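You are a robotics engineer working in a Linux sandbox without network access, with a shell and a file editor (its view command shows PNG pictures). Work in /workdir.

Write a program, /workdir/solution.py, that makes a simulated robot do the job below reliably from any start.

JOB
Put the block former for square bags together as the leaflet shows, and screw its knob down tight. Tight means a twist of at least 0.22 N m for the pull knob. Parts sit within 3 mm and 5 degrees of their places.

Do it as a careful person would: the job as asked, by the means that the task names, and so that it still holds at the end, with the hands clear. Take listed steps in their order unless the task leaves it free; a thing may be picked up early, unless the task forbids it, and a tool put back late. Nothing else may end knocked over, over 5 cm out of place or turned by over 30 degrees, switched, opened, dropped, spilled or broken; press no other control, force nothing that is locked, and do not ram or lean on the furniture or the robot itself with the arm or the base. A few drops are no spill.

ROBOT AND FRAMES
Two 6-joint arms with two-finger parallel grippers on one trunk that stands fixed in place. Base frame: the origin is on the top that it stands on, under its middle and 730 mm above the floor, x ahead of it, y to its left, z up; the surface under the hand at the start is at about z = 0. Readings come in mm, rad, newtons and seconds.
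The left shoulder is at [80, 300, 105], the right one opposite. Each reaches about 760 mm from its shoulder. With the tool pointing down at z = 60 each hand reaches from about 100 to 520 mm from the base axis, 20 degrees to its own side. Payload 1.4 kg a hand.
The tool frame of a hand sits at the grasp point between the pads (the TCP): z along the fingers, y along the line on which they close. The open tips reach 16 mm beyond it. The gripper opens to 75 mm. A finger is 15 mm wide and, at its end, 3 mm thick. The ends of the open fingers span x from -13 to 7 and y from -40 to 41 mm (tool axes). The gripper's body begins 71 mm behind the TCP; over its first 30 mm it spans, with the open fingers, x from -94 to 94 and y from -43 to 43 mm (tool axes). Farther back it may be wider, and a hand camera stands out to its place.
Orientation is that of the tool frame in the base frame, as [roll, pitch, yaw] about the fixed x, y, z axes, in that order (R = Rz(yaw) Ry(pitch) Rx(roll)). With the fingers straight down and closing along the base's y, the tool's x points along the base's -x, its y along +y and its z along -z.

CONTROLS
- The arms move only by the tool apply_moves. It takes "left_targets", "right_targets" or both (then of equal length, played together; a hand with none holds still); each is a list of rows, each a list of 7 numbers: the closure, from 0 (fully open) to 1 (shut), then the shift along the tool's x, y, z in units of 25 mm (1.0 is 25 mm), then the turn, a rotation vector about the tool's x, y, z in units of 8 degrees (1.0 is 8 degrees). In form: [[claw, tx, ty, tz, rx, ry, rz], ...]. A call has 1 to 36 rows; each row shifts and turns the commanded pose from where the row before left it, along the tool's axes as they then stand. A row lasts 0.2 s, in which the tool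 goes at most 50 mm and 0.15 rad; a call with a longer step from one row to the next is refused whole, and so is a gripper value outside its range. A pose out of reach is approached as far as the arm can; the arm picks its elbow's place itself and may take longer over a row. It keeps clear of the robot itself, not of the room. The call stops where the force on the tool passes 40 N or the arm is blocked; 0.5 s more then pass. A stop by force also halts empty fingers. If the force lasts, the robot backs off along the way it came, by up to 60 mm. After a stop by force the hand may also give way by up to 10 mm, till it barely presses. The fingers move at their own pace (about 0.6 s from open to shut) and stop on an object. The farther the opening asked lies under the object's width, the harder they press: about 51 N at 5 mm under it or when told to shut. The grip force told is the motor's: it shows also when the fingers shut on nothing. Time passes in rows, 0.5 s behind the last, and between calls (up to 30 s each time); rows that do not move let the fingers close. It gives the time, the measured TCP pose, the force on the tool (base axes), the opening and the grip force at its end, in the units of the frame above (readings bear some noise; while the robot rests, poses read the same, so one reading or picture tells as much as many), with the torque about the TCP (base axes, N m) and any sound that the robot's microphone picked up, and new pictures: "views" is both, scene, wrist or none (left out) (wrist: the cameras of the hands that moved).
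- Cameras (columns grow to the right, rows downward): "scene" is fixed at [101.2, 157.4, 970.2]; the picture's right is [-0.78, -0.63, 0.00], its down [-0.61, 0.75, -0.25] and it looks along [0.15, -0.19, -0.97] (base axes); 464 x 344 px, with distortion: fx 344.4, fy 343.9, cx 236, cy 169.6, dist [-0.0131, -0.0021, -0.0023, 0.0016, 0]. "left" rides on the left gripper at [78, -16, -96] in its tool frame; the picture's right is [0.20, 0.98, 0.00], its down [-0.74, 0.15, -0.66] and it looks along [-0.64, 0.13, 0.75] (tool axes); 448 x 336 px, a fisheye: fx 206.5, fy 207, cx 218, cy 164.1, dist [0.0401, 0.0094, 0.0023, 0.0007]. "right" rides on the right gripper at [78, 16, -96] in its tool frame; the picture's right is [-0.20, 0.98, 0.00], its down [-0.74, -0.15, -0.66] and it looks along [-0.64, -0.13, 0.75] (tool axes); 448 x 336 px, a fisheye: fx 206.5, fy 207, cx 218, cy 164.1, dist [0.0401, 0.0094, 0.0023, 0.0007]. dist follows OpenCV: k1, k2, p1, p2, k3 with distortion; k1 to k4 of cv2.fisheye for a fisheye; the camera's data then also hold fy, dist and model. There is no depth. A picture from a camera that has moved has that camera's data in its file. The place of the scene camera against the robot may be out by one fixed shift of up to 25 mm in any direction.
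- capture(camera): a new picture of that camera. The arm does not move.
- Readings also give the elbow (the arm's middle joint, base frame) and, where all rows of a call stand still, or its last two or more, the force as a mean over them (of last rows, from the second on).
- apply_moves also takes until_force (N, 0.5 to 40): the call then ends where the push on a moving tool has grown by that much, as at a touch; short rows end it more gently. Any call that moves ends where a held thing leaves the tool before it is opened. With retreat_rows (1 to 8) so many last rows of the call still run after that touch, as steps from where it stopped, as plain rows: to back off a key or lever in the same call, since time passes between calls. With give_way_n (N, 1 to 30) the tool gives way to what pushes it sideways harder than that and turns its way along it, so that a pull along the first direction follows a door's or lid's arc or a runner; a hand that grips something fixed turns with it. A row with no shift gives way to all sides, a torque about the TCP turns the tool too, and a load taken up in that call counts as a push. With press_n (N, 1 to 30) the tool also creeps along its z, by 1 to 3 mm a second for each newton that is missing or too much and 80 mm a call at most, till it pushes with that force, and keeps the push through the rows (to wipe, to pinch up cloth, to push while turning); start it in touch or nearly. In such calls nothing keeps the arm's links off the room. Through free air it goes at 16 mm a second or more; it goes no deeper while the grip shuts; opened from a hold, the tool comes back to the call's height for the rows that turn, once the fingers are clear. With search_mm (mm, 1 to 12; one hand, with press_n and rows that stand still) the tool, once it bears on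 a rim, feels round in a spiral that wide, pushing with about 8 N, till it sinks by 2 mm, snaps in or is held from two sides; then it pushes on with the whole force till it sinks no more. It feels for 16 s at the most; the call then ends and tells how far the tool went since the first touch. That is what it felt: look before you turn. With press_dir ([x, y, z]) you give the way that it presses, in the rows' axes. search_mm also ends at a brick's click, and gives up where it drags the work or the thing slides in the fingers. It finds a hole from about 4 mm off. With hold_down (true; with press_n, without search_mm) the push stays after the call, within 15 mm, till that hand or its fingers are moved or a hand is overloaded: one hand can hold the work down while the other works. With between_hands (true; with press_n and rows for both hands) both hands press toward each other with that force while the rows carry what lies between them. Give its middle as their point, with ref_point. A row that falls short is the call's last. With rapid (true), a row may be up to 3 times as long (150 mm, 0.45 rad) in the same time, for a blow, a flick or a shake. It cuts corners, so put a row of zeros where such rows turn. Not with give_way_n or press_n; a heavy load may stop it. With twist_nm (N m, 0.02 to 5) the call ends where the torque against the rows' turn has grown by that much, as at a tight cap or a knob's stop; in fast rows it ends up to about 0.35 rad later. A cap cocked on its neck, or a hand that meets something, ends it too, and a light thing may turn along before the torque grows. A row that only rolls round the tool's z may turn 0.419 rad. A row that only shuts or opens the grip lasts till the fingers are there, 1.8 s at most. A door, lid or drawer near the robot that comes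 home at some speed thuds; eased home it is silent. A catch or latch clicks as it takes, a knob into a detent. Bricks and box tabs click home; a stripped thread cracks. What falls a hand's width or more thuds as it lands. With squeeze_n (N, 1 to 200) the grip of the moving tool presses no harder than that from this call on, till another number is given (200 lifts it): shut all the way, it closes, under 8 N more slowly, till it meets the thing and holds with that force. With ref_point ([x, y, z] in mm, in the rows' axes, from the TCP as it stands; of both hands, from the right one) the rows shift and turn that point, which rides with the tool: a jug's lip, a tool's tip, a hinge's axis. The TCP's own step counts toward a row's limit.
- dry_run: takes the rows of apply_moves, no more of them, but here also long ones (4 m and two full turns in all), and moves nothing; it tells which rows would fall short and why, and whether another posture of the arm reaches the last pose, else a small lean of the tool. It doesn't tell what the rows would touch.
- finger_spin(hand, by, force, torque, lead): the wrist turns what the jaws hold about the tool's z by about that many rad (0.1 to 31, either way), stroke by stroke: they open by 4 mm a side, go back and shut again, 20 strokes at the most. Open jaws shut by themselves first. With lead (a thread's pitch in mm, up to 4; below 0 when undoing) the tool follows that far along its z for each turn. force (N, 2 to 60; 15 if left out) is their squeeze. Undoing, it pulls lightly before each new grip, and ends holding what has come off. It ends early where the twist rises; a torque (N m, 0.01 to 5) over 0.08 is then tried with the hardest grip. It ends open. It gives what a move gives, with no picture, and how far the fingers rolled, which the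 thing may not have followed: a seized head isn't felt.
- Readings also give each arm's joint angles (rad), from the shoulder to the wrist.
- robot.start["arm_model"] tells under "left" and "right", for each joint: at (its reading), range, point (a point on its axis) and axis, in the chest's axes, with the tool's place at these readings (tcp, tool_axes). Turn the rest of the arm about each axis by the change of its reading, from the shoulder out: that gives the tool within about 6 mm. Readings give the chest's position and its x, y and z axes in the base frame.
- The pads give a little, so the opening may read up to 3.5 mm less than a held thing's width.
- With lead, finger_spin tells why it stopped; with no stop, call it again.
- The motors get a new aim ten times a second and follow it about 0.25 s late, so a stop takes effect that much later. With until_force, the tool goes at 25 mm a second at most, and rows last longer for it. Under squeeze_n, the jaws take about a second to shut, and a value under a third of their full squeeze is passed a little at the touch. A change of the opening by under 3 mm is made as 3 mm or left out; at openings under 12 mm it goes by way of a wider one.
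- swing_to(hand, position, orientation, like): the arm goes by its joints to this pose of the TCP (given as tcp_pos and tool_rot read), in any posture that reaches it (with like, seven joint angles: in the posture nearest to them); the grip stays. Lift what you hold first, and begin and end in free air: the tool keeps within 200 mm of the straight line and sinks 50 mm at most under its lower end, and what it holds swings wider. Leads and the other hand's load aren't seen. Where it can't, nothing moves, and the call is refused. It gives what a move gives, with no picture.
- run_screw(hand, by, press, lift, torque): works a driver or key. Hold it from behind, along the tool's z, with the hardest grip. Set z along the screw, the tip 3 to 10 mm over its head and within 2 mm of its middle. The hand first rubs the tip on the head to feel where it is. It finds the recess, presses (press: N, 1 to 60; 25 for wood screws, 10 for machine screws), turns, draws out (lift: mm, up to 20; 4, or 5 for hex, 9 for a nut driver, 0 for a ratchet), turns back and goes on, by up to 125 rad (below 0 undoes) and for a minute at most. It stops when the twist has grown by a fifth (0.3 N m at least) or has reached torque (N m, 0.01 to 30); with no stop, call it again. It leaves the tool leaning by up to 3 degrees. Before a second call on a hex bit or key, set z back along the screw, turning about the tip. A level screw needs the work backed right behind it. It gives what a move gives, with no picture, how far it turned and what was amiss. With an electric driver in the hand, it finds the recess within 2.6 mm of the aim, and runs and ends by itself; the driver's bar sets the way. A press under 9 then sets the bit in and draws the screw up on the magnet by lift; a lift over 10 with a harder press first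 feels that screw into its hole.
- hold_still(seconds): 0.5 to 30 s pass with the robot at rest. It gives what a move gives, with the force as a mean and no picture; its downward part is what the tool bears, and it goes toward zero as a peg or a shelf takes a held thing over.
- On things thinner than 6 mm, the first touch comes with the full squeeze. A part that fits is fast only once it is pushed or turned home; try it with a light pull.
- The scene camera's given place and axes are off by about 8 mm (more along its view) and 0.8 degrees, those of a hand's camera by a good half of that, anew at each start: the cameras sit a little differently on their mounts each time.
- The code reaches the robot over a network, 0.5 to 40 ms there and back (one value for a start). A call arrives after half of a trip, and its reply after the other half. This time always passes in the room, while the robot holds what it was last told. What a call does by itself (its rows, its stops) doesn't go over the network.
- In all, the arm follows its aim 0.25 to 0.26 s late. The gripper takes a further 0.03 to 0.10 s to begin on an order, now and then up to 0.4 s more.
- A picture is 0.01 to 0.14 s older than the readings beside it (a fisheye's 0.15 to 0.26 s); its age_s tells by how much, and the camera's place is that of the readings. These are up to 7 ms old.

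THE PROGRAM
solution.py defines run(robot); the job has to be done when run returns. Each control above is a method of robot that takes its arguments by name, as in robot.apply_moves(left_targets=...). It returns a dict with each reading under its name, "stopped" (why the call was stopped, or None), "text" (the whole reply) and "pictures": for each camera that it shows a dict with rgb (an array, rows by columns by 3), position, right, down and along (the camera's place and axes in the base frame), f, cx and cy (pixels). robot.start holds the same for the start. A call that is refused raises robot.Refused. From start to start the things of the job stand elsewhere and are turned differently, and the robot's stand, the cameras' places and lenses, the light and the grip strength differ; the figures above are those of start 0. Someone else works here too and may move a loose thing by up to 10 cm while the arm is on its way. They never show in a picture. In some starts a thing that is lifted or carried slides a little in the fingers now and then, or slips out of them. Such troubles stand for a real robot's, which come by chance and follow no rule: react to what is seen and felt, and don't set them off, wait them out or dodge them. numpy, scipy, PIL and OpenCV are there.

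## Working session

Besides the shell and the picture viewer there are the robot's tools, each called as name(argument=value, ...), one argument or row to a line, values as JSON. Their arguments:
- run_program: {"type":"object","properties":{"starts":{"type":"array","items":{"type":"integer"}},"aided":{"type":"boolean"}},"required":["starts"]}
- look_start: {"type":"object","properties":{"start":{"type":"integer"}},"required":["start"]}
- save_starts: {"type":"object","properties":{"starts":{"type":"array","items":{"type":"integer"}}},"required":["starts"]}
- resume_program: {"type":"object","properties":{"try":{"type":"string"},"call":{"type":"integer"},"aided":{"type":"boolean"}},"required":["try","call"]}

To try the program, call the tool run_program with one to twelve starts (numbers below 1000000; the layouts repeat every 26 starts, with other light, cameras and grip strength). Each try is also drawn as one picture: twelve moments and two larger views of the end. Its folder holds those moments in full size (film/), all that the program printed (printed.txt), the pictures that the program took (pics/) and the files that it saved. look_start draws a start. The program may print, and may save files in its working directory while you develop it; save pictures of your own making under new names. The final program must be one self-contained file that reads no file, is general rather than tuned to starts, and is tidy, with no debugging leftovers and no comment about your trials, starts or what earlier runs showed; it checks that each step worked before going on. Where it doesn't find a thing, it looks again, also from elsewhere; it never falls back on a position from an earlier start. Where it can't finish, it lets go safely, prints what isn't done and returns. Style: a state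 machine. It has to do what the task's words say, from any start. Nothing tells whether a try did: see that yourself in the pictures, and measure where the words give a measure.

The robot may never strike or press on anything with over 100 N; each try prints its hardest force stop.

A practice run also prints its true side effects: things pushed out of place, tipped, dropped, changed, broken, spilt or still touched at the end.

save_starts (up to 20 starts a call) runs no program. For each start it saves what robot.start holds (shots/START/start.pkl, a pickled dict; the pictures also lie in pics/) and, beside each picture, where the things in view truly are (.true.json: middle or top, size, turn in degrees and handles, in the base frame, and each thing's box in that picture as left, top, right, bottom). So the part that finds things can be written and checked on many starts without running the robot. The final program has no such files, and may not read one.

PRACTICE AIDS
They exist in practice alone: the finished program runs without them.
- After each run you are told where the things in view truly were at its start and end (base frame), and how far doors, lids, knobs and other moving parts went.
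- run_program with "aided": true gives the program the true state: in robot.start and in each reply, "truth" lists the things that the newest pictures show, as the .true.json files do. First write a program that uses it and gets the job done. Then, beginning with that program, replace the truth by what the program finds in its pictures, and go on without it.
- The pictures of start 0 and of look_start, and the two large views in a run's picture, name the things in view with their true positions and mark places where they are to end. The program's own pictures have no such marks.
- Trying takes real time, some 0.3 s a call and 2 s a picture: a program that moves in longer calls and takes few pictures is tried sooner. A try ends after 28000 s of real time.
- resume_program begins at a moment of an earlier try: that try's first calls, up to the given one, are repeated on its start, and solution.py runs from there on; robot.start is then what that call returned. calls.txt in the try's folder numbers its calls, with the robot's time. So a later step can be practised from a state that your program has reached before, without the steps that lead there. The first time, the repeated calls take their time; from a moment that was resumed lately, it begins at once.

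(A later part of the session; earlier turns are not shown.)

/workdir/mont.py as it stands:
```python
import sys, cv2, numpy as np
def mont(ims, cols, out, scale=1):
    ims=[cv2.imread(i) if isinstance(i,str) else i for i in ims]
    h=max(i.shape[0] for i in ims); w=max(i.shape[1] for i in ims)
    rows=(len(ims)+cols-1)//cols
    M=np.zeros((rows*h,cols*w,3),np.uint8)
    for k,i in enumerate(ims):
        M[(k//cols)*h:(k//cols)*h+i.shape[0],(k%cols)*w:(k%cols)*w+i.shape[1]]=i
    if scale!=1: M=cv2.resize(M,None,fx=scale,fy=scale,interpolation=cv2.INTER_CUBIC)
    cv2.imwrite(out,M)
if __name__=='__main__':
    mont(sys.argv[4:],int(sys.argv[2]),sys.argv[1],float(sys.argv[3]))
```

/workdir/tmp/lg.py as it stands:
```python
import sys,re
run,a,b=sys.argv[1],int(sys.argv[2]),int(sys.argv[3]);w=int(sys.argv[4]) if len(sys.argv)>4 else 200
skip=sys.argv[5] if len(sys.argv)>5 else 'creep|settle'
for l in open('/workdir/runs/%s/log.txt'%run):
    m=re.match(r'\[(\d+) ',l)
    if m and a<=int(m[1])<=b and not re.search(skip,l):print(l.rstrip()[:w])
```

View /workdir/tmp/m.jpg

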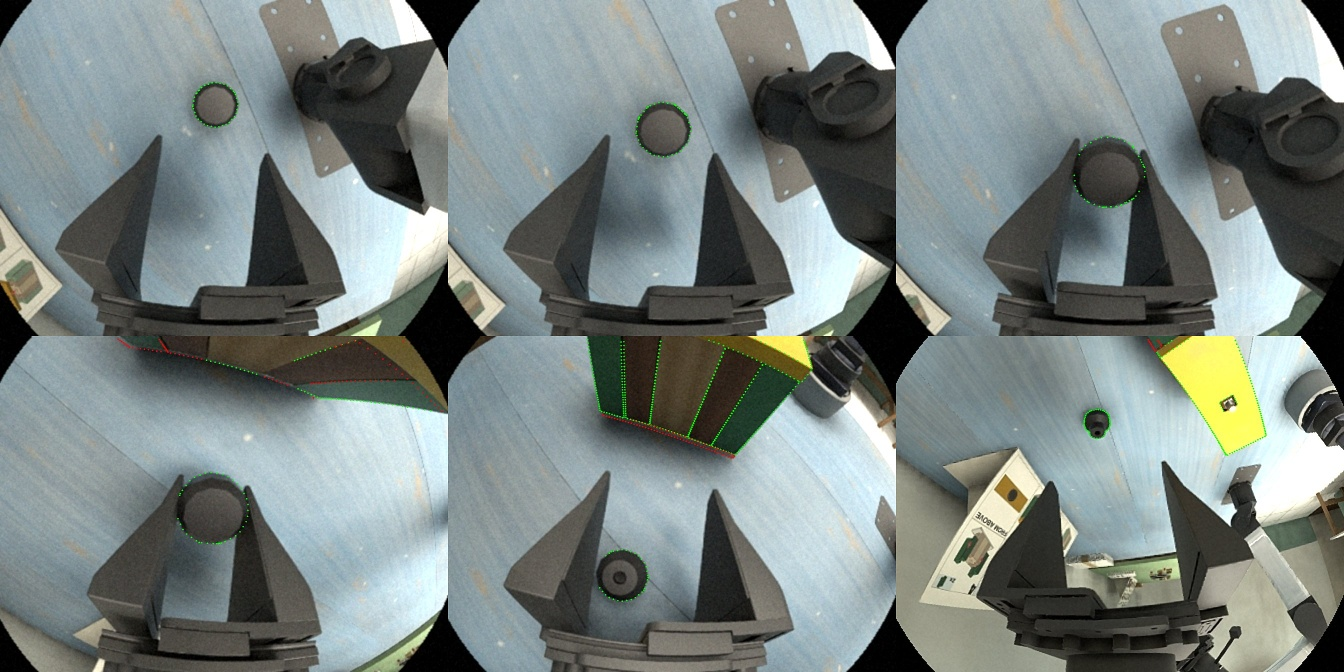

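```bash
cd /workdir && python3 tmp/lg.py 025_start44 356 380 250 'MISFIT'; python3 tmp/lg.py 025_start44 433 492 330 'creep T|settle' | grep -v STATE
```

```text
[356 t675] look 72 l fil= s0.80 c0.93 u1, cor= s0.90 c0.82 u0, sol= s0.76 c0.67 u2, fil= s0.91 c0.77 u0
[356 t675] STATE plan
[356 t675] >> the left hand takes the gusset to its seat
[356 t675] STATE approach
[359 t681] look 73 l gus s0.87 c0.98 u4
[359 t681] STATE grasp
[361 t688]   creep True 2 1,-0.5,-0.2 -1.8,-0.5,-1.2
[362 t689] look 74 l gus s0.83 c0.98 u1, cov s0.75 c0.97 u1
[366 t694]   creep True 4 0.3,-1.1,1.7 -0.8,-1.4,0.7 0.4,1.1,-0.4 2.3,-1.2,3.4
[369 t698]   creep True 2 -1.1,0.2,-1 0.3,-1.6,-3
[370 t699] look 75 l gus* s0.76 c0.91 u0, cov s0.94 c0.98 u5
[370 t699] STATE bring
[372 t704] look 76 l gus* s0.84 c0.97 u15 est [ 22.3  55.9 123.4] yaw -0.5 | true [ 20.9  55.8 122. ] yaw 0 tilt 5
[374 t706] look 77 l gus* s0.85 c0.98 u0, fil= s0.94 c0.87 u2 est [ 22.9  58.6 103.1] yaw 0.6 | true [ 23.2  57.9 102.1] yaw 0 tilt 3
[376 t709]   creep True 2 -0.4,-1.8,3.7 -2,-1,-4.6
[376 t709] STATE align
[377 t711]   creep True 1 -2.8,1.7,0.7
[377 t711] >> align: a pose is out of reach for the left arm
[377 t711] STATE recover
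[378 t712] STATE put_away
[379 t714]   creep True 1 0.2,-0.2,-2.4
[379 t714] STATE set_down
[433 t804] look 87 l gus= s0.78 c0.98 u1, fil= s0.76 c0.70 u1, gus s0.92 c0.95 u0, cor= s0.95 c0.89 u1, sol= s0.82 c0.45 u2, fil= s0.89 c0.72 u0
[433 t804]   MISFIT ccor[0.6, 1.2, 0.3] ffil[0.7, 1.0, 0.2] sfil[0.7, 0.7, 0.2] sgus[1.2, 0.9, 0.2] | TRUE gus(-56,-1,56|0) fil(-35,-1,56|0) cor(1,-0,56|0) fil(37,0,56|0)
[433 t804] >> the left hand takes the gusset to its seat
[436 t809] look 88 l gus= s0.80 c0.98 u1, fil= s0.82 c0.77 u1, cor= s0.92 c0.82 u4, gus s0.89 c0.93 u1, fil= s0.91 c0.87 u0
[439 t814] look 89 l gus= s0.76 c0.98 u1, fil= s0.78 c0.80 u0, cor= s0.93 c0.85 u2, gus s0.88 c0.95 u1, fil= s0.88 c0.76 u0
[447 t824] look 90 l gus= s0.72 c0.98 u4, gus* s0.84 c0.89 u1, fil= s0.80 c0.77 u1, cor= s0.93 c0.77 u0, sol= FAIL s0.37 c-7.36 u3, fil= s0.87 c0.79 u1
[449 t831] look 91 l gus* s0.84 c0.94 u4 est [ 27.   62.5 131.7] yaw 0.3 | true [ 26.7  59.8 130.9] yaw 0 tilt 4
[451 t833] look 92 l gus* s0.85 c0.97 u0, fil= s0.88 c0.76 u1 est [ 14.9  57.  101.7] yaw -0.5 | true [ 14.5  56.2 101. ] yaw 0 tilt 2
[459 t850] look 93 l gus* s0.85 c0.94 u1, fil= s0.89 c0.90 u2 est [ 23.3  -0.6 105.5] yaw 0.3 | true [ 22.9  -1.1 104.9] yaw 1 tilt 1
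[469 t864]   creep False 8 3.7,-5.7,2.3 4.3,-6,2.1 4.5,-6.3,3.1 5.1,-6.3,3.3 3,-7.6,4 3.6,-7.7,4.6
[472 t867]   inserted gusset left 0.3 misses 0
[476 t872] look 94 l fil= FAIL s0.47 c0.81 u0, cor= s0.59 c0.90 u0, fil= s0.90 c0.87 u7, gus= FAIL s0.13 c-0.71 u3
[476 t872] >> release: the gusset is not seen where it was put
[476 t872]   MISFIT ccor[0.2, 1.2, 0.3] ffil[1.3, 1.0, 0.3] sfil[0.4, 0.8, 0.3] sgus[0.6, 1.0, 0.1] fgus[2.7, 0.0, 0.3] | TRUE gus(-56,-1,56|0) fil(-35,-1,56|0) cor(1,-0,56|0) fil(35,-0,56|0)
[482 t887] look 95 r gus= FAIL s0.15 c-0.36 u43, fil= s0.87 c0.92 u1, cor= s0.94 c0.92 u0, sol= s0.73 c0.14 u1, fil= s0.91 c0.76 u1, gus= s0.95 c0.93 u2
[484 t892] look 96 r cor= s0.96 c0.94 u1, fil= s0.94 c0.90 u1, fil= s0.93 c0.82 u1, gus= FAIL s0.33 c-0.24 u8, sol= s0.86 c-30.02 u3, gus= s0.95 c0.89 u0
[486 t896] look 97 r gus= FAIL s0.48 c-0.53 u0, fil= s0.87 c0.94 u1, cor= s0.95 c0.95 u0, sol= s0.86 c0.12 u1, fil= s0.91 c0.82 u0, gus= s0.95 c0.96 u0
[488 t902] look 98 r fil= s0.86 c0.89 u8, gus= s0.95 c0.96 u1, cor= s0.92 c0.92 u1, sol= s0.67 c-0.40 u1, fil= s0.88 c0.90 u0, gus= FAIL s0.34 c-0.44 u4
[488 t902]   FORGET gusset [ 255. -133.   56.] first gusset
[491 t915] look 99 l fil= s0.91 c0.76 u3, cor= s0.91 c0.88 u3, sol= s0.71 c0.72 u3, fil= s0.90 c0.82 u1, NEW gus[288, -191, 13] up[-1.0, 0.0, -0.0] s0.85 c0.97 r281
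[491 t915] >> the right hand takes the gusset to a free spot
```

```bash
cd /workdir; ls; wc -l src/*.py; cat solution.py devload.py; cat tmp/ed.py; cat tmp/exp.py
```

```text
__pycache__
cam.py
dev.py
devhooks.py
devload.py
kin.py
kinfit.py
kinfit2.py
meas.py
meas2.py
mont.py
pics
runs
shapes_dev.py
shots
solution.py
src
start0
t_kin.py
tmp
tri.py
    91 src/a_geometry.py
   257 src/b_shapes.py
    96 src/c_kinematics.py
   227 src/d_vision.py
    39 src/e_belief.py
   242 src/f_arm.py
   462 src/g_scene.py
   101 src/h_room.py
   250 src/i_planner.py
   543 src/j_job.py
  2308 total
exec(open('/workdir/devload.py').read())
exec(open('/workdir/devhooks.py').read())
exec(open('/workdir/tmp/exp.py').read())
import glob,pickle,sys,time
sys.path.insert(0,'/workdir')
for _f in sorted(glob.glob('/workdir/src/*.py')):exec(compile(open(_f).read(),_f,'exec'))
np.set_printoptions(linewidth=200,suppress=True,precision=2)
NM={'former sole':'sole','core block':'core','filler block':'filler','gusset block':'gusset','cover plate':'cover','pull knob':'knob'}
from mont import mont
PAL=dict(table=(160,90,30),sole=(255,255,255),core=(90,190,255),filler=(30,30,200),gusset=(0,200,0),cover=(0,255,255),knob=(255,0,255))
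def classim(p):return sum(v[...,None]*np.float32(PAL[k]) for k,v in p.shares.items()).astype(np.uint8)
def _p(f):return f if '.' in f else '/workdir/src/%s.py'%f
def sub(f,a,b,n=1):
    f=_p(f);s=open(f).read();assert s.count(a)>=1,(f,a);assert n==0 or s.count(a)==n,(f,a,s.count(a));open(f,'w').write(s.replace(a,b))
def between(f,a,b,new):
    f=_p(f);s=open(f).read();assert s.count(a)==1,(f,a,s.count(a));i=s.index(a);j=s.index(b,i+1) if b else len(s);open(f,'w').write(s[:i]+new+s[j:])
```

```bash
cd /workdir; sed -n 1,420p src/j_job.py
```

```text
# ----------------------------------------------------------------------------
# The job, as a state machine: each state does one thing, checks it and names the next
# ----------------------------------------------------------------------------
# Postures (bearing, radius, height, lean, roll) from which the hand cameras look over the table;
# the first ones are high and turned inward, so they are safe before anything is known of the room
FIRST_VIEWS = [(5, 230, 335, 42), (45, 230, 335, 42)]
MORE_VIEWS = [(35, 230, 280, 30), (60, 190, 190, 10, 30), (10, 200, 205, 14), (-10, 230, 280, 30),
              (-35, 200, 205, 14), (-20, 200, 190, 15, 80), (-35, 230, 335, 42)]
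PARKING = [(-35, 230, 335, 42), (-25, 190, 335, 42), (-10, 180, 335, 42), (5, 180, 335, 42)]
SEARCH_POINTS = np.array([(x, y, 20.0) for x in (130, 310, 490) for y in (-440, -220, 0, 220, 440)])
MOST_TROUBLES, MOST_MOVES = 24, 60
# mm over the rim at which a part is lined up, and where to aim (along, aside) after each miss
GAP = 4.5
AIMS = np.array([(0, 0), (0, 0), (0, 1.1), (0, -1.1), (1.1, 0), (-0.9, 0)])
# How far a dovetail is held outward, so that the blocks' faces clear each other
OUTWARD = {'filler': 1.3, 'gusset': 1.0}
# mm aside, mm up and degrees by which a part may be off before it is put home again
TOLERANCE = np.array([2.4, 2.2, 3.5])
# mm by which the knob comes down in a turn, and the most steps of 6 degrees in one stroke
THREAD_PITCH, STROKE = 1.25, 24
KNOB_GRIP, KNOB_OPENING = aimed((0, 0, 25), 0.0, 16 * DEG), 56.0
# N m: what the wrist reads while the knob runs free, and the twist beyond that which is aimed for
IDLE_TWIST, TIGHT_TWIST = 0.12, 0.42


class Job:
    def __init__(self, robot):
        self.rig = Rig(robot)
        self.scene = Scene(self.rig)
        self.planner = Planner(self.scene)
        self.move, self.arm, self.part = None, self.rig.arms[0], None
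        self.troubles = self.moves = self.misses = self.vain_searches = 0
        self.refits, self.askew, self.inspected = collections.Counter(), [], False
        self.focus, self.eyes = np.array([300.0, 0.0, 20.0]), []
        self.seat_turn, self.grip, self.wound, self.twist = np.eye(4), KNOB_GRIP, 0.0, 0.0

    def run(self, state):
        while state:
            state = self.step(state)
        self.report()

    def step(self, state):
        try:
            return state()
        except (Trouble, np.linalg.LinAlgError) as trouble:
            print(f'{state.__name__}: {trouble}')
            self.troubles += 1
            if state == self.abandon:
                return None
            return self.recover if self.troubles < MOST_TROUBLES + 4 else self.abandon

    def report(self):
        scene = self.scene
        undone = [f'the {name} is not in place' for name in scene.free_seats()]
        undone += [f'the {name} does not sit right' for name in self.askew]
        if self.twist < TIGHT_TWIST or scene.misfit('knob')[1] > 3:
            undone.append('the knob is not screwed down tight')
        print('Not done: ' + '; '.join(undone) if undone else
              f'The former is put together, and its knob is tight with {self.twist:.2f} N m.')

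    # Moving about
    def travel(self, arm, goal):
        arm.get_in_step()
        path = Room(self.scene, arm).route(goal)
        path[-1] = goal + arm.lead_for(goal - ([arm.joints] + path)[-2])
        arm.follow([joints for joints in path for _ in range(2)], pace=24.0 if arm.load else 30.0)

    def park(self, arm):
        postures = np.array([arm.posture(*posture) for posture in PARKING])
        gaps = Room(self.scene, arm, with_other=False).clearance(postures, arm.opening)[:, 0]
        goal = postures[np.minimum(gaps, 1.5 * MARGIN).argmax()]
        if np.abs(goal - arm.joints).max() > 0.15:
            self.travel(arm, goal)

    def back_off(self, arm):
        """Draw the hand back along its fingers, as far as there is room behind it."""
        tool = arm.tool()
        path = np.nan_to_num([arm.eased(tool @ shift(z=-back)) for back in (0, NEAR / 2, NEAR, HOVER)])
        gaps = Room(self.scene, arm, []).clearance(path, arm.opening)[:, 0]
        free = np.cumprod((arm.chain.slack(path) > 0) & (gaps > min(gaps[0], 10) - 3)).astype(bool)
        if free[1]:
            arm.follow(list(path[free][1:] + arm.lead.mean(0)), pace=16.0)

    def look_at(self, target):
        """A search in a close picture of a point, taken from where none was taken lately."""
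        options = []
        for arm in self.rig.arms:
            for joints, eye in zip(*Room(self.scene, arm, with_other=False).viewpoints(target)):
                novelty = min([length(eye - other) for other in self.eyes[-8:]] + [220])
                options.append((novelty - 0.1 * length((joints - arm.joints) * JOINT_TRAVEL), arm, joints, eye))
        if not options:
            return None
        _, arm, joints, eye = max(options, key=lambda option: option[0])
        self.eyes.append(eye)
        self.park(arm.other)
        self.travel(arm, joints)
        return self.scene.look(arm, search=True)

    def best_turn(self, frame, rise=LIFT):
        """Of the poses that the part's symmetry makes equal, the one that suits the chosen grasp."""
        room = Room(self.scene, self.arm, [part for part in self.scene.parts if part is not self.part], with_other=False)
        costs = grasp_costs(room, self.part.kind, frame, [self.move.grasp], rise).ravel()
        if np.isinf(costs.min()):
            return most_like(self.part.kind, frame, self.part.where()), False
        return (frame @ alike(self.part.kind))[costs.argmin()], True

    # Finding the parts
    def survey(self):
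        """Rise, check each camera against its fingers, and find the leaflet, the wall and the first parts."""
        scene = self.scene
        scene.sights = [Sight(arm, self.rig.robot.start['pictures'][arm.side]) for arm in self.rig.arms]
        scene.find_leaflet(anew=True)
        for arm in self.rig.arms:
            tool = arm.tool()
            heights = np.linspace(15, FIRST_VIEWS[0][2] - tool[2, 3], 9)
            arm.follow([arm.eased(shift(z=height) @ tool) for height in heights] + [arm.posture(*FIRST_VIEWS[0])])
        for arm in self.rig.arms:
            for view in FIRST_VIEWS:
                arm.follow([arm.posture(*view)])
                scene.sights.append(Sight(arm, arm.picture()))
            arm.follow([arm.posture(*PARKING[-1])])
            if not any(scene.measure_mount(sight) for sight in scene.sights[::-1] if sight.arm is arm):
                print(f'the {arm.side} camera could not be checked against the fingers')
        scene.find_leaflet(anew=True)
        for sight in scene.sights:
            scene.study(sight)
        scene.find_leaflet()
        scene.map_table()
        return self.look_around

    def look_around(self):
        scene = self.scene
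        for arm in self.rig.arms:
            self.park(arm.other)
            for view in MORE_VIEWS:
                goal = arm.posture(*view)
                if arm.chain.slack(goal) > 0.02 and Room(scene, arm).clearance(goal[None], arm.opening)[0, 0] > MARGIN:
                    self.travel(arm, goal)
                    scene.sights.append(scene.look(arm, search=True))
                    scene.find_wall()
        scene.map_table()
        scene.sights = []
        return self.plan

    def seek(self):
        """Look over the table piece by piece, from where things went wrong outward, till no part is missing."""
        self.scene.shaken = True
        self.vain_searches += 1
        for target in sorted(SEARCH_POINTS, key=lambda point: length(point - self.focus)):
            if self.look_at(target) and not self.scene.missing():
                self.vain_searches = 0
                break
        return self.plan

    def inspect(self):
        """Before the cover goes on: see from two sides how the blocks stand on the sole."""
        self.scene.jostle(1.5, 1.0)
        for side in (50, -50):
            self.look_at(carry(self.planner.site, (side, 0, 30)))
        self.inspected = True
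        return self.plan

    # Deciding what to do next
    def plan(self):
        scene, planner = self.scene, self.planner
        wanted = [SEATS[name].kind for name in scene.free_seats()]
        self.part, self.misses, self.moves = scene.seated.get('knob'), 0, self.moves + 1
        if self.twist >= TIGHT_TWIST or self.troubles >= MOST_TROUBLES or self.moves > MOST_MOVES:
            return self.finish
        if not wanted:
            return self.reach_knob
        self.askew = [name for name in scene.seated if (scene.misfit(name) > (3, 3, 5)).any()]
        if scene.missing() and self.vain_searches < (1 if scene.loose(wanted[0]) else 3):
            return self.seek
        if not scene.loose(wanted[0]):
            print(f'a {wanted[0]} is nowhere to be found')
            return self.finish
        if scene.seated:
            planner.site = scene.seated['sole'].frame
        elif planner.site is None:
            planner.choose_site()
        if wanted[0] == 'cover' and not self.inspected:
            return self.inspect
        self.move = self.refit(wanted[0]) or planner.next_move(wanted[0])
        self.arm, self.part = self.move.arm, self.move.part
        print(f'the {self.arm.side} hand takes the {self.part.kind} to ' + ('its seat' if self.move.seat else 'a free spot'))
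        return self.approach

    def refit(self, next_kind):
        """The move that puts a part home again, if one of the last to go in does not sit right."""
        for name in list(self.scene.seated)[1:][-2 if next_kind == 'cover' else -1:]:
            aside, up, angle = self.scene.misfit(name) > TOLERANCE
            if (up or next_kind in ('cover', 'knob') and (aside or angle)) and self.refits[name] < 2:
                print(f'the {name} does not sit right')
                self.refits[name] += 1
                return self.planner.refit(name)
        return None

    # Taking a part
    def approach(self):
        arm, part, grasp = self.arm, self.part, self.move.grasp
        self.park(arm.other)
        arm.set_opening(grasp.opening)
        part.frame = planned = self.best_turn(part.frame)[0]
        self.travel(arm, arm.eased(planned @ grasp.tool @ shift(z=-HOVER)))
        part.nearest = np.inf
        sight = self.scene.look(arm, search=True)
        if part not in self.scene.parts:
            self.focus = part.middle()
            return self.plan
        if part.sight is not sight:
            raise Trouble(f'the {part.kind} is not seen where it should be')
        moved = step_between(planned, part.frame)
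        if length(moved[:3]) < 20 and length(moved[3:]) < 18 * DEG and self.best_turn(part.frame)[1]:
            return self.grasp
        self.planner.shun(self.move, 1.0)
        return self.plan

    def grasp(self):
        arm, part, grasp = self.arm, self.part, self.move.grasp
        entered = part.seat and SEATS[part.seat].slide > 50
        arm.creep([part.frame @ grasp.tool @ shift(z=-back) for back in (NEAR + 15, NEAR)], pace=10.0)
        if self.scene.look(arm) is not part.sight:
            raise Trouble(f'the {part.kind} is no longer seen')
        goal = part.frame @ grasp.tool
        if not arm.creep([goal @ shift(z=-back) for back in (26, 15, 6, 0)], give=7.0):
            raise Trouble(f'the hand met something on its way to the {part.kind}')
        arm.set_opening(0.0)
        if not -5.0 < arm.opening - grasp.width < 4.0:
            raise Trouble(f'the jaws did not shut on the {part.kind} as they should')
        self.scene.take(part, arm)
        tool = arm.tool()
        arm.creep([shift(z=height) @ tool for height in (14, 28)], learning=0.01, pace=8.0)
        self.check_load()
        if self.move.seat in (None, 'sole'):
            return self.set_down
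        self.seat_turn = np.eye(4)
        frame = self.seat_frame()
        chosen = most_like(part.kind, frame, part.where()) if entered else self.best_turn(frame, SEATS[self.move.seat].slide + 12)[0]
        self.seat_turn = inverse(frame) @ chosen
        return self.insert if entered else self.bring

    def check_load(self):
        sight = self.scene.look(self.arm)
        if sight is not self.part.sight:
            raise Trouble(f'the {self.part.kind} is not seen in the hand')
        if length(step_between(inverse(self.part.frame), self.move.grasp.tool)[3:]) > 25 * DEG:
            raise Trouble(f'the {self.part.kind} has swung round in the hand')
        return sight

    # Setting a part down on the table
    def set_down(self):
        arm, part = self.arm, self.part
        spot = self.best_turn(self.planner.site if self.move.seat else self.move.spot)[0]
        self.travel(arm, arm.eased(shift(z=28) @ spot @ inverse(part.frame)))
        self.scene.look(arm)
        goal = spot @ inverse(part.frame)
        arm.creep([shift(z=height) @ goal for height in (16, 9, 3)], give=10.0, learning=0.008)
        arm.creep([shift(z=-3) @ goal], learning=0.0)
        return self.release

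    def release(self):
        arm, part, name = self.arm, self.part, self.move.seat
        arm.relax()
        left = abs(part.where()[2, 3] - SEATS[name].place[2, 3]) if name else 0.0
        arm.set_opening(self.move.grasp.opening)
        self.scene.let_go(arm, name)
        if name:
            self.scene.jostle(3.0, 2.0)
            self.rig.belief.fade(part.slot, 1, spread_of((0, 0, left / 2 if SEATS[name].anchor else 0), 0))
            self.inspected = name in ('cover', 'knob')
        self.back_off(arm)
        if self.scene.look(arm, search=not name) is not part.sight:
            raise Trouble(f'the {part.kind} is not seen where it was put')
        return self.plan

    # Fitting a part into its seat
    def seat_frame(self, squared=0.0):
        """The seat as the neighbouring part offers it, or (squared 1) where it belongs on the sole."""
        seat, seated = SEATS[self.move.seat], self.scene.seated
        frame = seated[seat.anchor].frame @ inverse(SEATS[seat.anchor].place) @ seat.place
        place = most_like(seat.kind, seated['sole'].frame @ seat.place, frame)
        return frame @ nudge(squared * step_between(frame, place) * (0, 1, 0, 0, 0, 1))

    def over_seat(self, height, offset=(0.0, 0.0), squared=0.0):
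        """The tool pose that holds the part this far over its seat, and this far along and aside."""
        return self.seat_frame(squared) @ shift(*offset, height) @ self.seat_turn @ inverse(self.part.frame)

    def aim(self):
        kind = self.part.kind
        return (OUTWARD[kind], 0) + AIMS[self.misses] if kind in OUTWARD else 1.4 * AIMS[self.misses]

    def bring(self):
        """Hold the part beside its seat, where one picture shows both."""
        arm, seat = self.arm, SEATS[self.move.seat]
        room = Room(self.scene, arm)

        def ease(offset):
            joints = np.nan_to_num(arm.solve(self.over_seat(seat.slide + 12, offset)))
            return min(arm.chain.slack(joints), 0.15) + min(room.clearance(joints[None], arm.opening, self.part)[0, 0], 15) / 100

        beside = max((0, 60.0), (0, -60.0), key=ease)
        self.scene.jostle(1.5, 1.0)
        sights = []
        for height in (seat.slide + 30, seat.slide + 12):
            self.travel(arm, arm.eased(self.over_seat(height, beside)))
            sights.append(self.check_load())
        if not any(map(self.scene.former_in, sights)):
            raise Trouble('the former is not seen where it should be')
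        arm.creep([self.over_seat(seat.slide + 26, offset) for offset in (beside, self.aim())], pace=14.0)
        return self.align

    def align(self):
        arm, seat = self.arm, SEATS[self.move.seat]
        arm.creep([self.over_seat(seat.slide + 14, self.aim())])
        for _ in range(6):
            arm.settle(self.over_seat(seat.slide + GAP, self.aim()), 0.5, self.foot())
            if self.check_load().former_missed:
                return self.try_again
            if arm.miss(self.over_seat(seat.slide + GAP, self.aim()), self.foot()) < 0.8:
                break
        return self.start_thread if seat.kind == 'knob' else self.insert

    def foot(self):
        """The middle of the held part's lower end, in the tool frame."""
        return (self.part.frame @ inverse(self.seat_turn))[:3, 3]

    def height_left(self):
        return carry(self.arm.tool(), self.foot())[2] - SEATS[self.move.seat].place[2, 3]

    def insert(self):
        """Feel the part in, slide it down, and on the way steer it to its place on the sole."""
        arm, seat, foot = self.arm, SEATS[self.move.seat], self.foot()
        entry = seat.slide - np.array([2, 7, 12, 18])
        heights = [*entry[entry > 5], *np.arange(entry[-1] - 13, 8, -13.0), 3, -2, -7]
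        depths = [seat.slide - height for height in heights if height < self.height_left() + 2]
        outward = np.array([OUTWARD.get(seat.kind, 0), 0])
        poses = [self.over_seat(seat.slide - depth, self.aim() * np.interp(depth, (8, 25), (1, 0))
                                - outward * np.interp(depth, (25, 45), (0, 0.5)),
                                np.interp(depth / seat.slide, (0.25, 0.7), (0, 1))) for depth in depths]
        lead, feeling = arm.lead.copy(), sum(depth <= 18 for depth in depths)
        if not feeling or arm.creep(poses[:feeling], foot, 4.0, 0.001, 2.0):
            arm.creep(poses[feeling:], foot, 5.0, 0.002)
        if 4 < self.height_left() < seat.slide - 8:
            arm.relax()
            tool, left = arm.tool(), self.height_left()
            arm.creep([shift(z=-drop) @ tool for drop in np.linspace(6, left + 6, int(left / 10) + 2)], foot, 8.0, 0.0)
        arm.lead[:] = lead
        return self.release if self.height_left() < seat.slide - 12 else self.try_again

    def try_again(self):
        self.misses += 1
        self.arm.creep([shift(z=max(SEATS[self.move.seat].slide - self.height_left(), 0) + 10) @ self.arm.tool()])
        self.scene.jostle(3.0, 2.0)
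        if self.misses >= len(AIMS):
            raise Trouble(f'the {self.part.kind} does not go in')
        return self.bring

    # Screwing the knob down
    def on_knob(self, angle, height=None):
        """The tool pose that holds the knob, turned by this angle about the stud."""
        height = max(SEATS['knob'].slide - 0.5 - THREAD_PITCH * self.wound / (2 * np.pi), 0) if height is None else height
        return self.seat_frame() @ upright(0, 0, angle, height) @ self.seat_turn @ self.grip

    def knob_angle(self):
        return yaw_of(inverse(self.seat_frame()) @ self.arm.tool() @ inverse(self.seat_turn @ self.grip))

    def strokes(self, arm):
        """The clockwise strokes, as runs of angles, that an arm can make with ease."""
        angles = np.arange(360, -360, -6) * DEG
        joints = np.nan_to_num(arm.solve(np.array([self.on_knob(angle) for angle in angles])))
        gaps = Room(self.scene, arm, self.scene.loose(), with_other=False).clearance(joints, KNOB_OPENING)[:, 0]
        able = (arm.chain.slack(joints) > 0.09) & (gaps > 10)
        return [angles[run] for run in np.split(np.arange(len(able)), np.flatnonzero(np.diff(able)) + 1) if able[run[0]]]

    def longest_stroke(self):
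        options = [(arm, run) for arm in (self.arm, self.arm.other) for run in self.strokes(arm) if len(run) > 5]
        if not options:
            raise Trouble('the knob cannot be turned where the former stands')
        return max(options, key=lambda option: min(len(option[1]), STROKE))

    def swing(self):
        """The middle part of the stroke in which the hand now is."""
        now = self.knob_angle()
        run = min(self.strokes(self.arm), key=lambda run: np.abs(run - now).min(), default=np.array([now]))
        spare = max(len(run) - STROKE, 0) // 2
        return run[spare:len(run) - spare]

    def start_thread(self):
        """Set the knob on the stud and turn it; if the thread has taken, it holds against a light pull."""
        arm, top, aim = self.arm, SEATS['knob'].slide, pose(self.seat_frame()[:3, :2] @ self.aim())
        self.grip, self.wound = inverse(self.part.frame), 0.0
        arm.creep([aim @ self.on_knob(0, top + gap) for gap in (2, -1, -3)], learning=0.001, pace=2.0)
        angles = np.linspace(0, min(self.swing()[-1], -20 * DEG), 12)
        arm.sweep([aim @ self.on_knob(angle, top - 1) for angle in angles], push=4.0)
        arm.relax()
        before = arm.tool()
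        arm.creep([shift(z=7) @ before], learning=0.0)
        if arm.tool()[2, 3] - before[2, 3] > 4.0:
            return self.try_again
        arm.creep([before], learning=0.0)
        self.let_knob_go()
        self.scene.let_go(arm, 'knob')
        self.grip, self.wound = KNOB_GRIP, -angles[-1]
        return self.wind

    def reach_knob(self):
        """Come back, with open jaws, to the knob that stands on the stud."""
        self.grip = KNOB_GRIP
        self.arm, angles = self.longest_stroke()
        arm, angle = self.arm, angles[len(angles) // 2]
        self.park(arm.other)
        arm.set_opening(KNOB_OPENING)
        self.travel(arm, arm.eased(self.on_knob(angle) @ shift(z=-HOVER)))
        self.scene.jostle(3.0, 3.0)
        if not self.scene.former_in(self.scene.look(arm)):
            raise Trouble('the former is not seen where it should be')
        if not arm.creep([self.on_knob(angle) @ shift(z=-back) for back in (NEAR, 20, 10, 2)], give=7.0):
            raise Trouble('the hand met something on its way to the knob')
        return self.wind
```

```bash
cd /workdir; sed -n 420,560p src/j_job.py; cat src/f_arm.py
```

```text
        return self.wind

    def let_knob_go(self):
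        self.arm.relax()
        self.arm.set_opening(KNOB_OPENING)
        self.arm.get_in_step()

    def grip_knob(self, angle):
        """Swing the open jaws back round the knob, see where the former now stands, and shut them."""
        arm = self.arm
        now = angle - (angle - self.knob_angle() + 1) % (2 * np.pi) + 1
        arm.sweep([shift(z=2) @ self.on_knob(each) for each in np.linspace(now, angle, 14)])
        self.scene.jostle(2.0, 3.0)
        if not self.scene.former_in(self.scene.look(arm)):
            raise Trouble('the former is not seen under the hand')
        arm.settle(self.on_knob(angle), 1.5, np.zeros(3))
        arm.set_opening(0.0)
        if abs(arm.opening - self.move.grasp.width) > 3:
            raise Trouble('the jaws did not shut on the knob')

    def wind(self):
        """One stroke of the knob; once the wrist's friction has built up, more twist means that it is down."""
        arm, angles = self.arm, self.swing()
        if len(angles) <= min(len(self.longest_stroke()[1]), STROKE) / 2:
            self.back_off(arm)
            return self.reach_knob
        self.grip_knob(angles[0])
        try:
            for run, options in ((angles[:3], {}), (angles[2:], {'twist_nm': 0.14})):
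                arm.sweep([self.on_knob(angle) for angle in run], push=3.0, **options)
                snug = arm.twist > IDLE_TWIST + 0.14
                if snug:
                    break
        except Stopped:
            snug = True
        self.wound += max(abs(wrap(angles[0] - self.knob_angle())), 15 * DEG)
        self.let_knob_go()
        if self.wound > 2 * np.pi * (SEATS['knob'].slide / THREAD_PITCH + 4):
            raise Trouble('the knob turns without coming down')
        return self.tighten if snug else self.wind

    def tighten(self):
        """Bearing down keeps the former from turning along until the twist is high enough."""
        arm, angles = self.arm, self.swing()
        angle, push = angles[len(angles) // 3], 10.0
        self.grip_knob(angle)
        for count in range(12):
            arm.sweep([self.on_knob(angle - step * DEG) for step in range(4)], push)
            angle -= 3 * DEG
            if arm.twist > IDLE_TWIST + TIGHT_TWIST or count > 3 and arm.twist < IDLE_TWIST + 0.08:
                break
            push = min(push + 2.5, 25.0)
        self.twist = arm.twist - IDLE_TWIST
        self.let_knob_go()
        if self.twist < TIGHT_TWIST:
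            return self.wind
        self.back_off(arm)
        self.scene.jostle(2.0, 3.0)
        self.scene.look(arm)
        return self.finish

    # When something has gone wrong
    def recover(self):
        """Find out whether the hand still holds its part, and get it free of things."""
        arm, part = self.arm, self.part
        self.scene.shaken = True
        arm.get_in_step()
        if not part:
            return self.seek
        self.planner.shun(self.move, 3.0)
        if arm.load:
            arm.set_opening(0.0)
            if arm.opening > self.move.grasp.width - 8:
                return self.release if self.has_entered() else self.put_away
            print(f'the {part.kind} has slipped out of the hand')
            self.scene.let_go(arm)
        arm.relax()
        arm.set_opening(self.move.grasp.opening)
        self.back_off(arm)
        return self.review

    def has_entered(self):
        if self.move.seat in (None, 'sole'):
            return False
        foot = carry(inverse(self.seat_frame()) @ self.arm.tool(), self.foot())
        return length(foot[:2]) < 5 and foot[2] < SEATS[self.move.seat].slide - (-1 if self.part.kind == 'knob' else 12)

    def put_away(self):
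        self.move = self.planner.put_away(self.part, self.arm, self.move.grasp)
        self.arm.creep([shift(z=15) @ self.arm.tool()])
        return self.set_down

    def review(self):
        """Look from several sides at where the part should be; if it is not seen there, it is not there."""
        scene, part, seen = self.scene, self.part, False
        self.focus = part.middle()
        if scene.seated:
            scene.jostle(3.0, 2.0)
        for _ in range(4):
            sight = self.look_at(self.focus)
            seen |= sight is not None and part.sight is sight
            if not scene.missing() and (seen or part not in scene.parts):
                break
        if not seen:
            scene.forget(part)
        return self.plan

    def abandon(self):
        """Nothing else works: lower what the hand holds until it bears, and let go."""
        arm, tool = self.arm, self.arm.tool()
        if arm.load and tool[2, 3] > 25:
            arm.creep([shift(z=-drop) @ tool for drop in np.arange(8, tool[2, 3] - 15, 8)], give=6.0)
        arm.relax()
        arm.set_opening(FULL_OPENING)
        self.back_off(arm)

    def finish(self):
        for arm in (self.arm, self.arm.other):
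            self.park(arm)


def run(robot):
    job = Job(robot)
    job.run(job.survey)
# ----------------------------------------------------------------------------
# An arm: where it truly is, what room it takes, and how it is moved
# ----------------------------------------------------------------------------
class Trouble(Exception):
    """A step did not work out."""


class Stopped(Trouble):
    """The robot ended a move early."""


def spread_of(mm, degrees):
    return np.r_[np.broadcast_to(mm, 3), np.broadcast_to(degrees, 3) * DEG]


STAND, OFFSET, SAG, DRIFT, MOUNT = (slice(6 * index, 6 * index + 6) for index in range(5))
ARM_DOUBT = np.r_[spread_of(4.0, 0.8), np.full(6, 1.4 * DEG), np.array([0, 0.1, 0.3, 1.2, 2.0, 0]) * DEG,
                  spread_of(0.7, 0.22), spread_of((2.6, 2.8, 4.8), 0.4)]
# Per joint, in rad: how far the command has to lead it either way, the least move that it makes
# cleanly, and the error that is not worth a move; then by how many rows it trails the shoulder
FRICTION_LEAD = np.array([[-5, -13, -20, -14, -12, -9], [5, 11, 7, 10, 12, 9]]) * 1e-3
RUN_UP = np.array([14, 14, 25, 25, 20, 20]) * 1e-3
JOINT_TOLERANCE = np.array([1.0, 1.5, 1.5, 1.5, 1.5, 5.0]) * 1e-3
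SLOWNESS = np.array([0, 0, 0, 0.5, 0.4, 0.4])
STIFFNESS = np.array([80, 80, 80, 20, 20, 20])


@functools.lru_cache(maxsize=None)
def hand_balls(side, opening):
    """Balls (x, y, z, radius) that cover the hand, fingers first."""
    balls = []
    for sign, z in itertools.product((1, -1), (14, 7, 0, -10, -22, -36, -54)):
        radius = np.interp(-z, (-14, 14, 56), (2.0, 3.6, 12.5))
        front, back = 7 - radius, np.interp(-z, (-16, 33, 56), (-6, -41, -60)) + radius
        for x in np.linspace(back, front, 3 if z > -15 else 4):
            balls.append((x, sign * (opening / 2 + radius), z, radius))
    balls += [(x, y, -80, 17) for x in (-82, -56, -30, -4) for y in (-38, -13, 13, 38)]
    toward = -16 if side == 'left' else 16
    balls += [(-44, 0, -112, 36), (10, 0, -112, 16), (35, toward / 3, -112, 15), (58, toward / 2, -112, 16),
              (85, toward, -105, 25)]
    return np.array(balls, float)


class Arm:
    def __init__(self, rig, side):
        start = rig.robot.start
        self.rig, self.side = rig, side
        self.inward = -1 if side == 'left' else 1
        self.chain = Chain(start['arm_model'][side], np.array(start['chest position']))
        self.read(start)
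        self.command, self.in_step = self.told_tool, False
        self.cast = colour_cast(start['pictures'][side]['rgb'])
        self.told_mount = inverse(self.told_tool) @ Picture(start['pictures'][side], self.cast).told_pose
        self.errors = np.zeros(len(ARM_DOUBT))
        self.looked_from = self.joints
        self.leads = collections.defaultdict(FRICTION_LEAD.copy)
        self.closure, self.load = 0.0, None
        rig.belief.enrol(self, ARM_DOUBT)

    def read(self, reply):
        turned_by = Rotation.from_euler('xyz', reply[self.side + '_tool_rot']).as_matrix()
        self.told_tool = pose(reply[self.side + '_tcp_pos'], turned_by)
        self.joints = self.chain.solve(self.told_tool)
        self.opening, self.twist = reply[self.side + '_opening'], reply[self.side + '_moment'][2]
        self.told_joints = list(reply[self.side + '_joint angles'])

    def correct(self, step):
        self.errors += step

    # Where it truly is
    def stand(self):
        return pose(self.chain.base) @ nudge(self.errors[STAND]) @ pose(-self.chain.base)

    def bend(self, joints):
        return self.errors[OFFSET] + self.errors[SAG] * self.chain.gravity(joints)

    def tool(self, joints=None):
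        joints = self.joints if joints is None else joints
        return self.stand() @ self.chain.forward(joints + self.bend(joints)) @ nudge(self.errors[DRIFT])

    def mount(self):
        return self.told_mount @ nudge(self.errors[MOUNT])

    def solve(self, tools):
        """The joint readings at which the tool truly stands in these poses."""
        true = self.chain.solve(inverse(self.stand()) @ tools @ inverse(nudge(self.errors[DRIFT])))
        return true - self.bend(true - self.bend(true))

    def slack(self, tools):
        return self.chain.slack(self.solve(tools))

    def eased(self, tool):
        """Joints for a pose, leaning it outward as little as the joints' ranges call for."""
        outward = tool[:3, 3] - self.chain.base
        axis = np.cross(outward, UP) / length(outward[:2])
        joints = self.solve(np.array([spun(tool, tool[:3, 3], lean * DEG, axis) for lean in range(0, 62, 2)]))
        return joints[np.minimum(self.chain.slack(joints), 0.06).argmax()]

    def posture(self, bearing, radius, height, lean, roll=0.0):
        """Joints for a pose given round the arm's base; bearing and roll count toward the other arm."""
        heading = self.inward * bearing * DEG
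        spot = self.chain.base + (radius * np.cos(heading), radius * np.sin(heading), height)
        return self.solve(aimed(spot, heading + self.inward * roll * DEG, lean * DEG))

    def balls(self, joints, opening, load=None):
        """Centres and radii of balls that cover hand, load, wrist and forearm, for a batch of joints."""
        (_, elbow, hinge, wrist), swung, axes = self.chain.frames(joints + self.bend(joints))
        hand = hand_balls(self.side, round(opening))
        if load is not None:
            points = carry(load.frame, load.shape.points[::len(load.shape.points) // 70])
            hand = np.vstack([hand, np.c_[points, np.ones(len(points))]])
        centres = wrist[:, None] + (hand[:, :3] + self.chain.reach) @ axes.transpose(0, 2, 1)
        links = [wrist, wrist + 58 * swung[..., 0]] + [hinge + share * (elbow - hinge) for share in (0, .25, .5, .75, 1)]
        centres = np.concatenate([centres, np.stack(links, 1)], 1)
        return carry(self.stand(), centres), np.r_[hand[:, 3], np.full(len(links), 46.0)]

    # How it is moved
    @property
    def lead(self):
        return self.leads[self.load and self.load.kind]

    def lead_for(self, way):
        return np.where(way > 0, self.lead[1], self.lead[0])

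    def waypoints(self, start, end, pace):
        """A straight line in joint space, cut into rows."""
        marks = self.chain.forward(np.linspace(start, end, 9))
        steps = np.array([step_between(a, b) for a, b in zip(marks, marks[1:])])
        count = 8 * max(np.linalg.norm(steps[:, :3], axis=1).max() / pace,
                        np.linalg.norm(steps[:, 3:], axis=1).max() / min(0.12, pace / 200))
        return list(np.linspace(start, end, max(1, int(np.ceil(count))) + 1)[1:])

    def row(self, step=np.zeros(6)):
        return [float(value) for value in np.r_[self.closure, step[:3] / 25, step[3:] / (8 * DEG)]]

    def send(self, rows, **options):
        for first in range(0, len(rows), 36):
            reply = self.rig.call('apply_moves', **{self.side + '_targets': rows[first:first + 36]}, **options)
            if reply['stopped'] or 'out of reach' in reply['text']:
                self.command, self.in_step = self.told_tool, False
                raise Stopped(f"the {self.side} arm stopped: {reply['stopped'] or 'out of reach'}")
        return reply

    def follow(self, path, pace=30.0, **options):
        """Take the command through these joint angles, with the slow wrist joints a little ahead."""
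        marks = [self.chain.solve(self.command)]
        for joints in path + path[-1:]:
            marks += self.waypoints(marks[-1], joints, pace)
        ahead = marks[1:] + SLOWNESS * np.clip(np.diff(marks, axis=0), -0.03, 0.03)
        low, high = self.chain.limits.T
        rows = []
        for tool in self.chain.forward(np.clip(ahead, low + 0.01, high - 0.01)):
            rows.append(self.row(step_between(self.command, tool)))
            self.command = tool
        return self.send(rows, **options)

    def glide(self, goal, way, learning, pace, run_up=None):
        """Command each joint as far beyond its goal as friction held it back before; way 0 leaves it at rest."""
        resting = (self.chain.solve(self.command) + self.joints + self.lead.mean(0)) / 2
        path = [] if run_up is None else [goal - run_up + self.lead_for(-way)] * 2 + [goal - run_up + self.lead_for(way)]
        self.follow([np.where(way == 0, resting, joints) for joints in path + [goal + self.lead_for(way)]], pace)
        self.lead[(way > 0).astype(int), np.arange(6)] += np.clip(goal - self.joints, -learning, learning) * (way != 0)
        np.clip(self.lead, FRICTION_LEAD - 0.03, FRICTION_LEAD + 0.03, out=self.lead)

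    def miss(self, goal, point):
        """How far, in mm, a point of the tool is from its goal; height and turn count for less."""
        tool = self.tool()
        off = carry(tool, point) - carry(goal, point)
        return max(length(off[:2]), abs(off[2]) / 2, length(step_between(tool, goal)[3:]) / DEG / 1.5)

    def settle(self, goal, tolerance, point):
        """Come down to a pose exactly: joints stick, so each try repeats the same short run from above."""
        joints = self.solve(goal)
        if self.chain.slack(joints) < 0.005:
            raise Trouble(f'a pose is out of reach for the {self.side} arm')
        run_up = 4 * (joints - self.solve(shift(z=2.5) @ goal))
        way = np.where(run_up < 0, -1, 1)
        for attempt in range(9):
            if self.miss(goal, point) < tolerance * (1 + attempt / 8):
                return
            wrong = np.abs(joints - self.joints) > JOINT_TOLERANCE
            wrong[1:4] = True
            self.glide(joints, way * wrong, 0.02, 6.0, way * np.maximum(np.abs(run_up), RUN_UP))

    def creep(self, poses, point=np.zeros(3), give=np.inf, learning=0.004, pace=6.0):
        """Go through poses one by one; False if something held the hand back by more than it may give."""
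        course = carry(poses[-1], point) - carry(self.tool(), point)
        before = self.joints
        for goal in poses:
            joints = self.eased(goal)
            step, error = joints - before, joints - self.joints
            way = np.where(np.abs(step) > 0.005, np.sign(step), np.sign(error) * (np.abs(error) > 0.005))
            self.glide(joints, way, learning, pace)
            before = joints
            if (carry(goal, point) - carry(self.tool(), point)) @ course > give * length(course):
                return False
        return True

    def sweep(self, poses, push=0.0, **options):
        """Go through closely spaced poses in one run, pushing straight down with so many newtons."""
        joints = self.solve(np.array(poses))
        if not (self.chain.slack(joints) > 0).all():
            raise Trouble(f'a pose is out of reach for the {self.side} arm')
        heights = self.chain.forward(joints[-1] + 1e-3 * np.eye(7, 6))[:, 2, 3]
        way = np.clip(np.gradient(joints, axis=0) / 0.004, -1, 1)
        friction = self.lead.mean(0) + way * (self.lead[1] - self.lead[0]) / 2
        self.follow(list(joints + friction - push * (heights[:6] - heights[6]) / STIFFNESS)[1:], 24.0, **options)

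    def relax(self):
        """Stop pushing against whatever the hand has met."""
        self.follow([self.joints + self.lead.mean(0)])

    def set_opening(self, opening, **options):
        self.closure = 1 - opening / FULL_OPENING
        self.send([self.row()] * 2, **options)

    def picture(self):
        return self.send([self.row()], views='wrist')['pictures'][self.side]

    def get_in_step(self):
        """After a stop the command is only roughly known; in free air, set it anew."""
        if not self.in_step:
            angles = Rotation.from_matrix(self.told_tool[:3, :3]).as_euler('xyz')
            self.command, self.in_step = self.told_tool, True
            self.rig.call('swing_to', hand=self.side, position=self.command[:3, 3].tolist(),
                          orientation=angles.tolist(), like=self.told_joints)


class Rig:
    def __init__(self, robot):
        self.robot, self.belief = robot, Belief()
        self.arms = [Arm(self, side) for side in ('left', 'right')]
        self.arms[0].other, self.arms[1].other = self.arms[::-1]

    def call(self, control, **arguments):
        try:
            reply = getattr(self.robot, control)(**arguments)
        except self.robot.Refused as refusal:
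            raise Trouble(f'{control} was refused: {refusal}') from refusal
        for arm in self.arms:
            arm.read(reply)
        return reply
```

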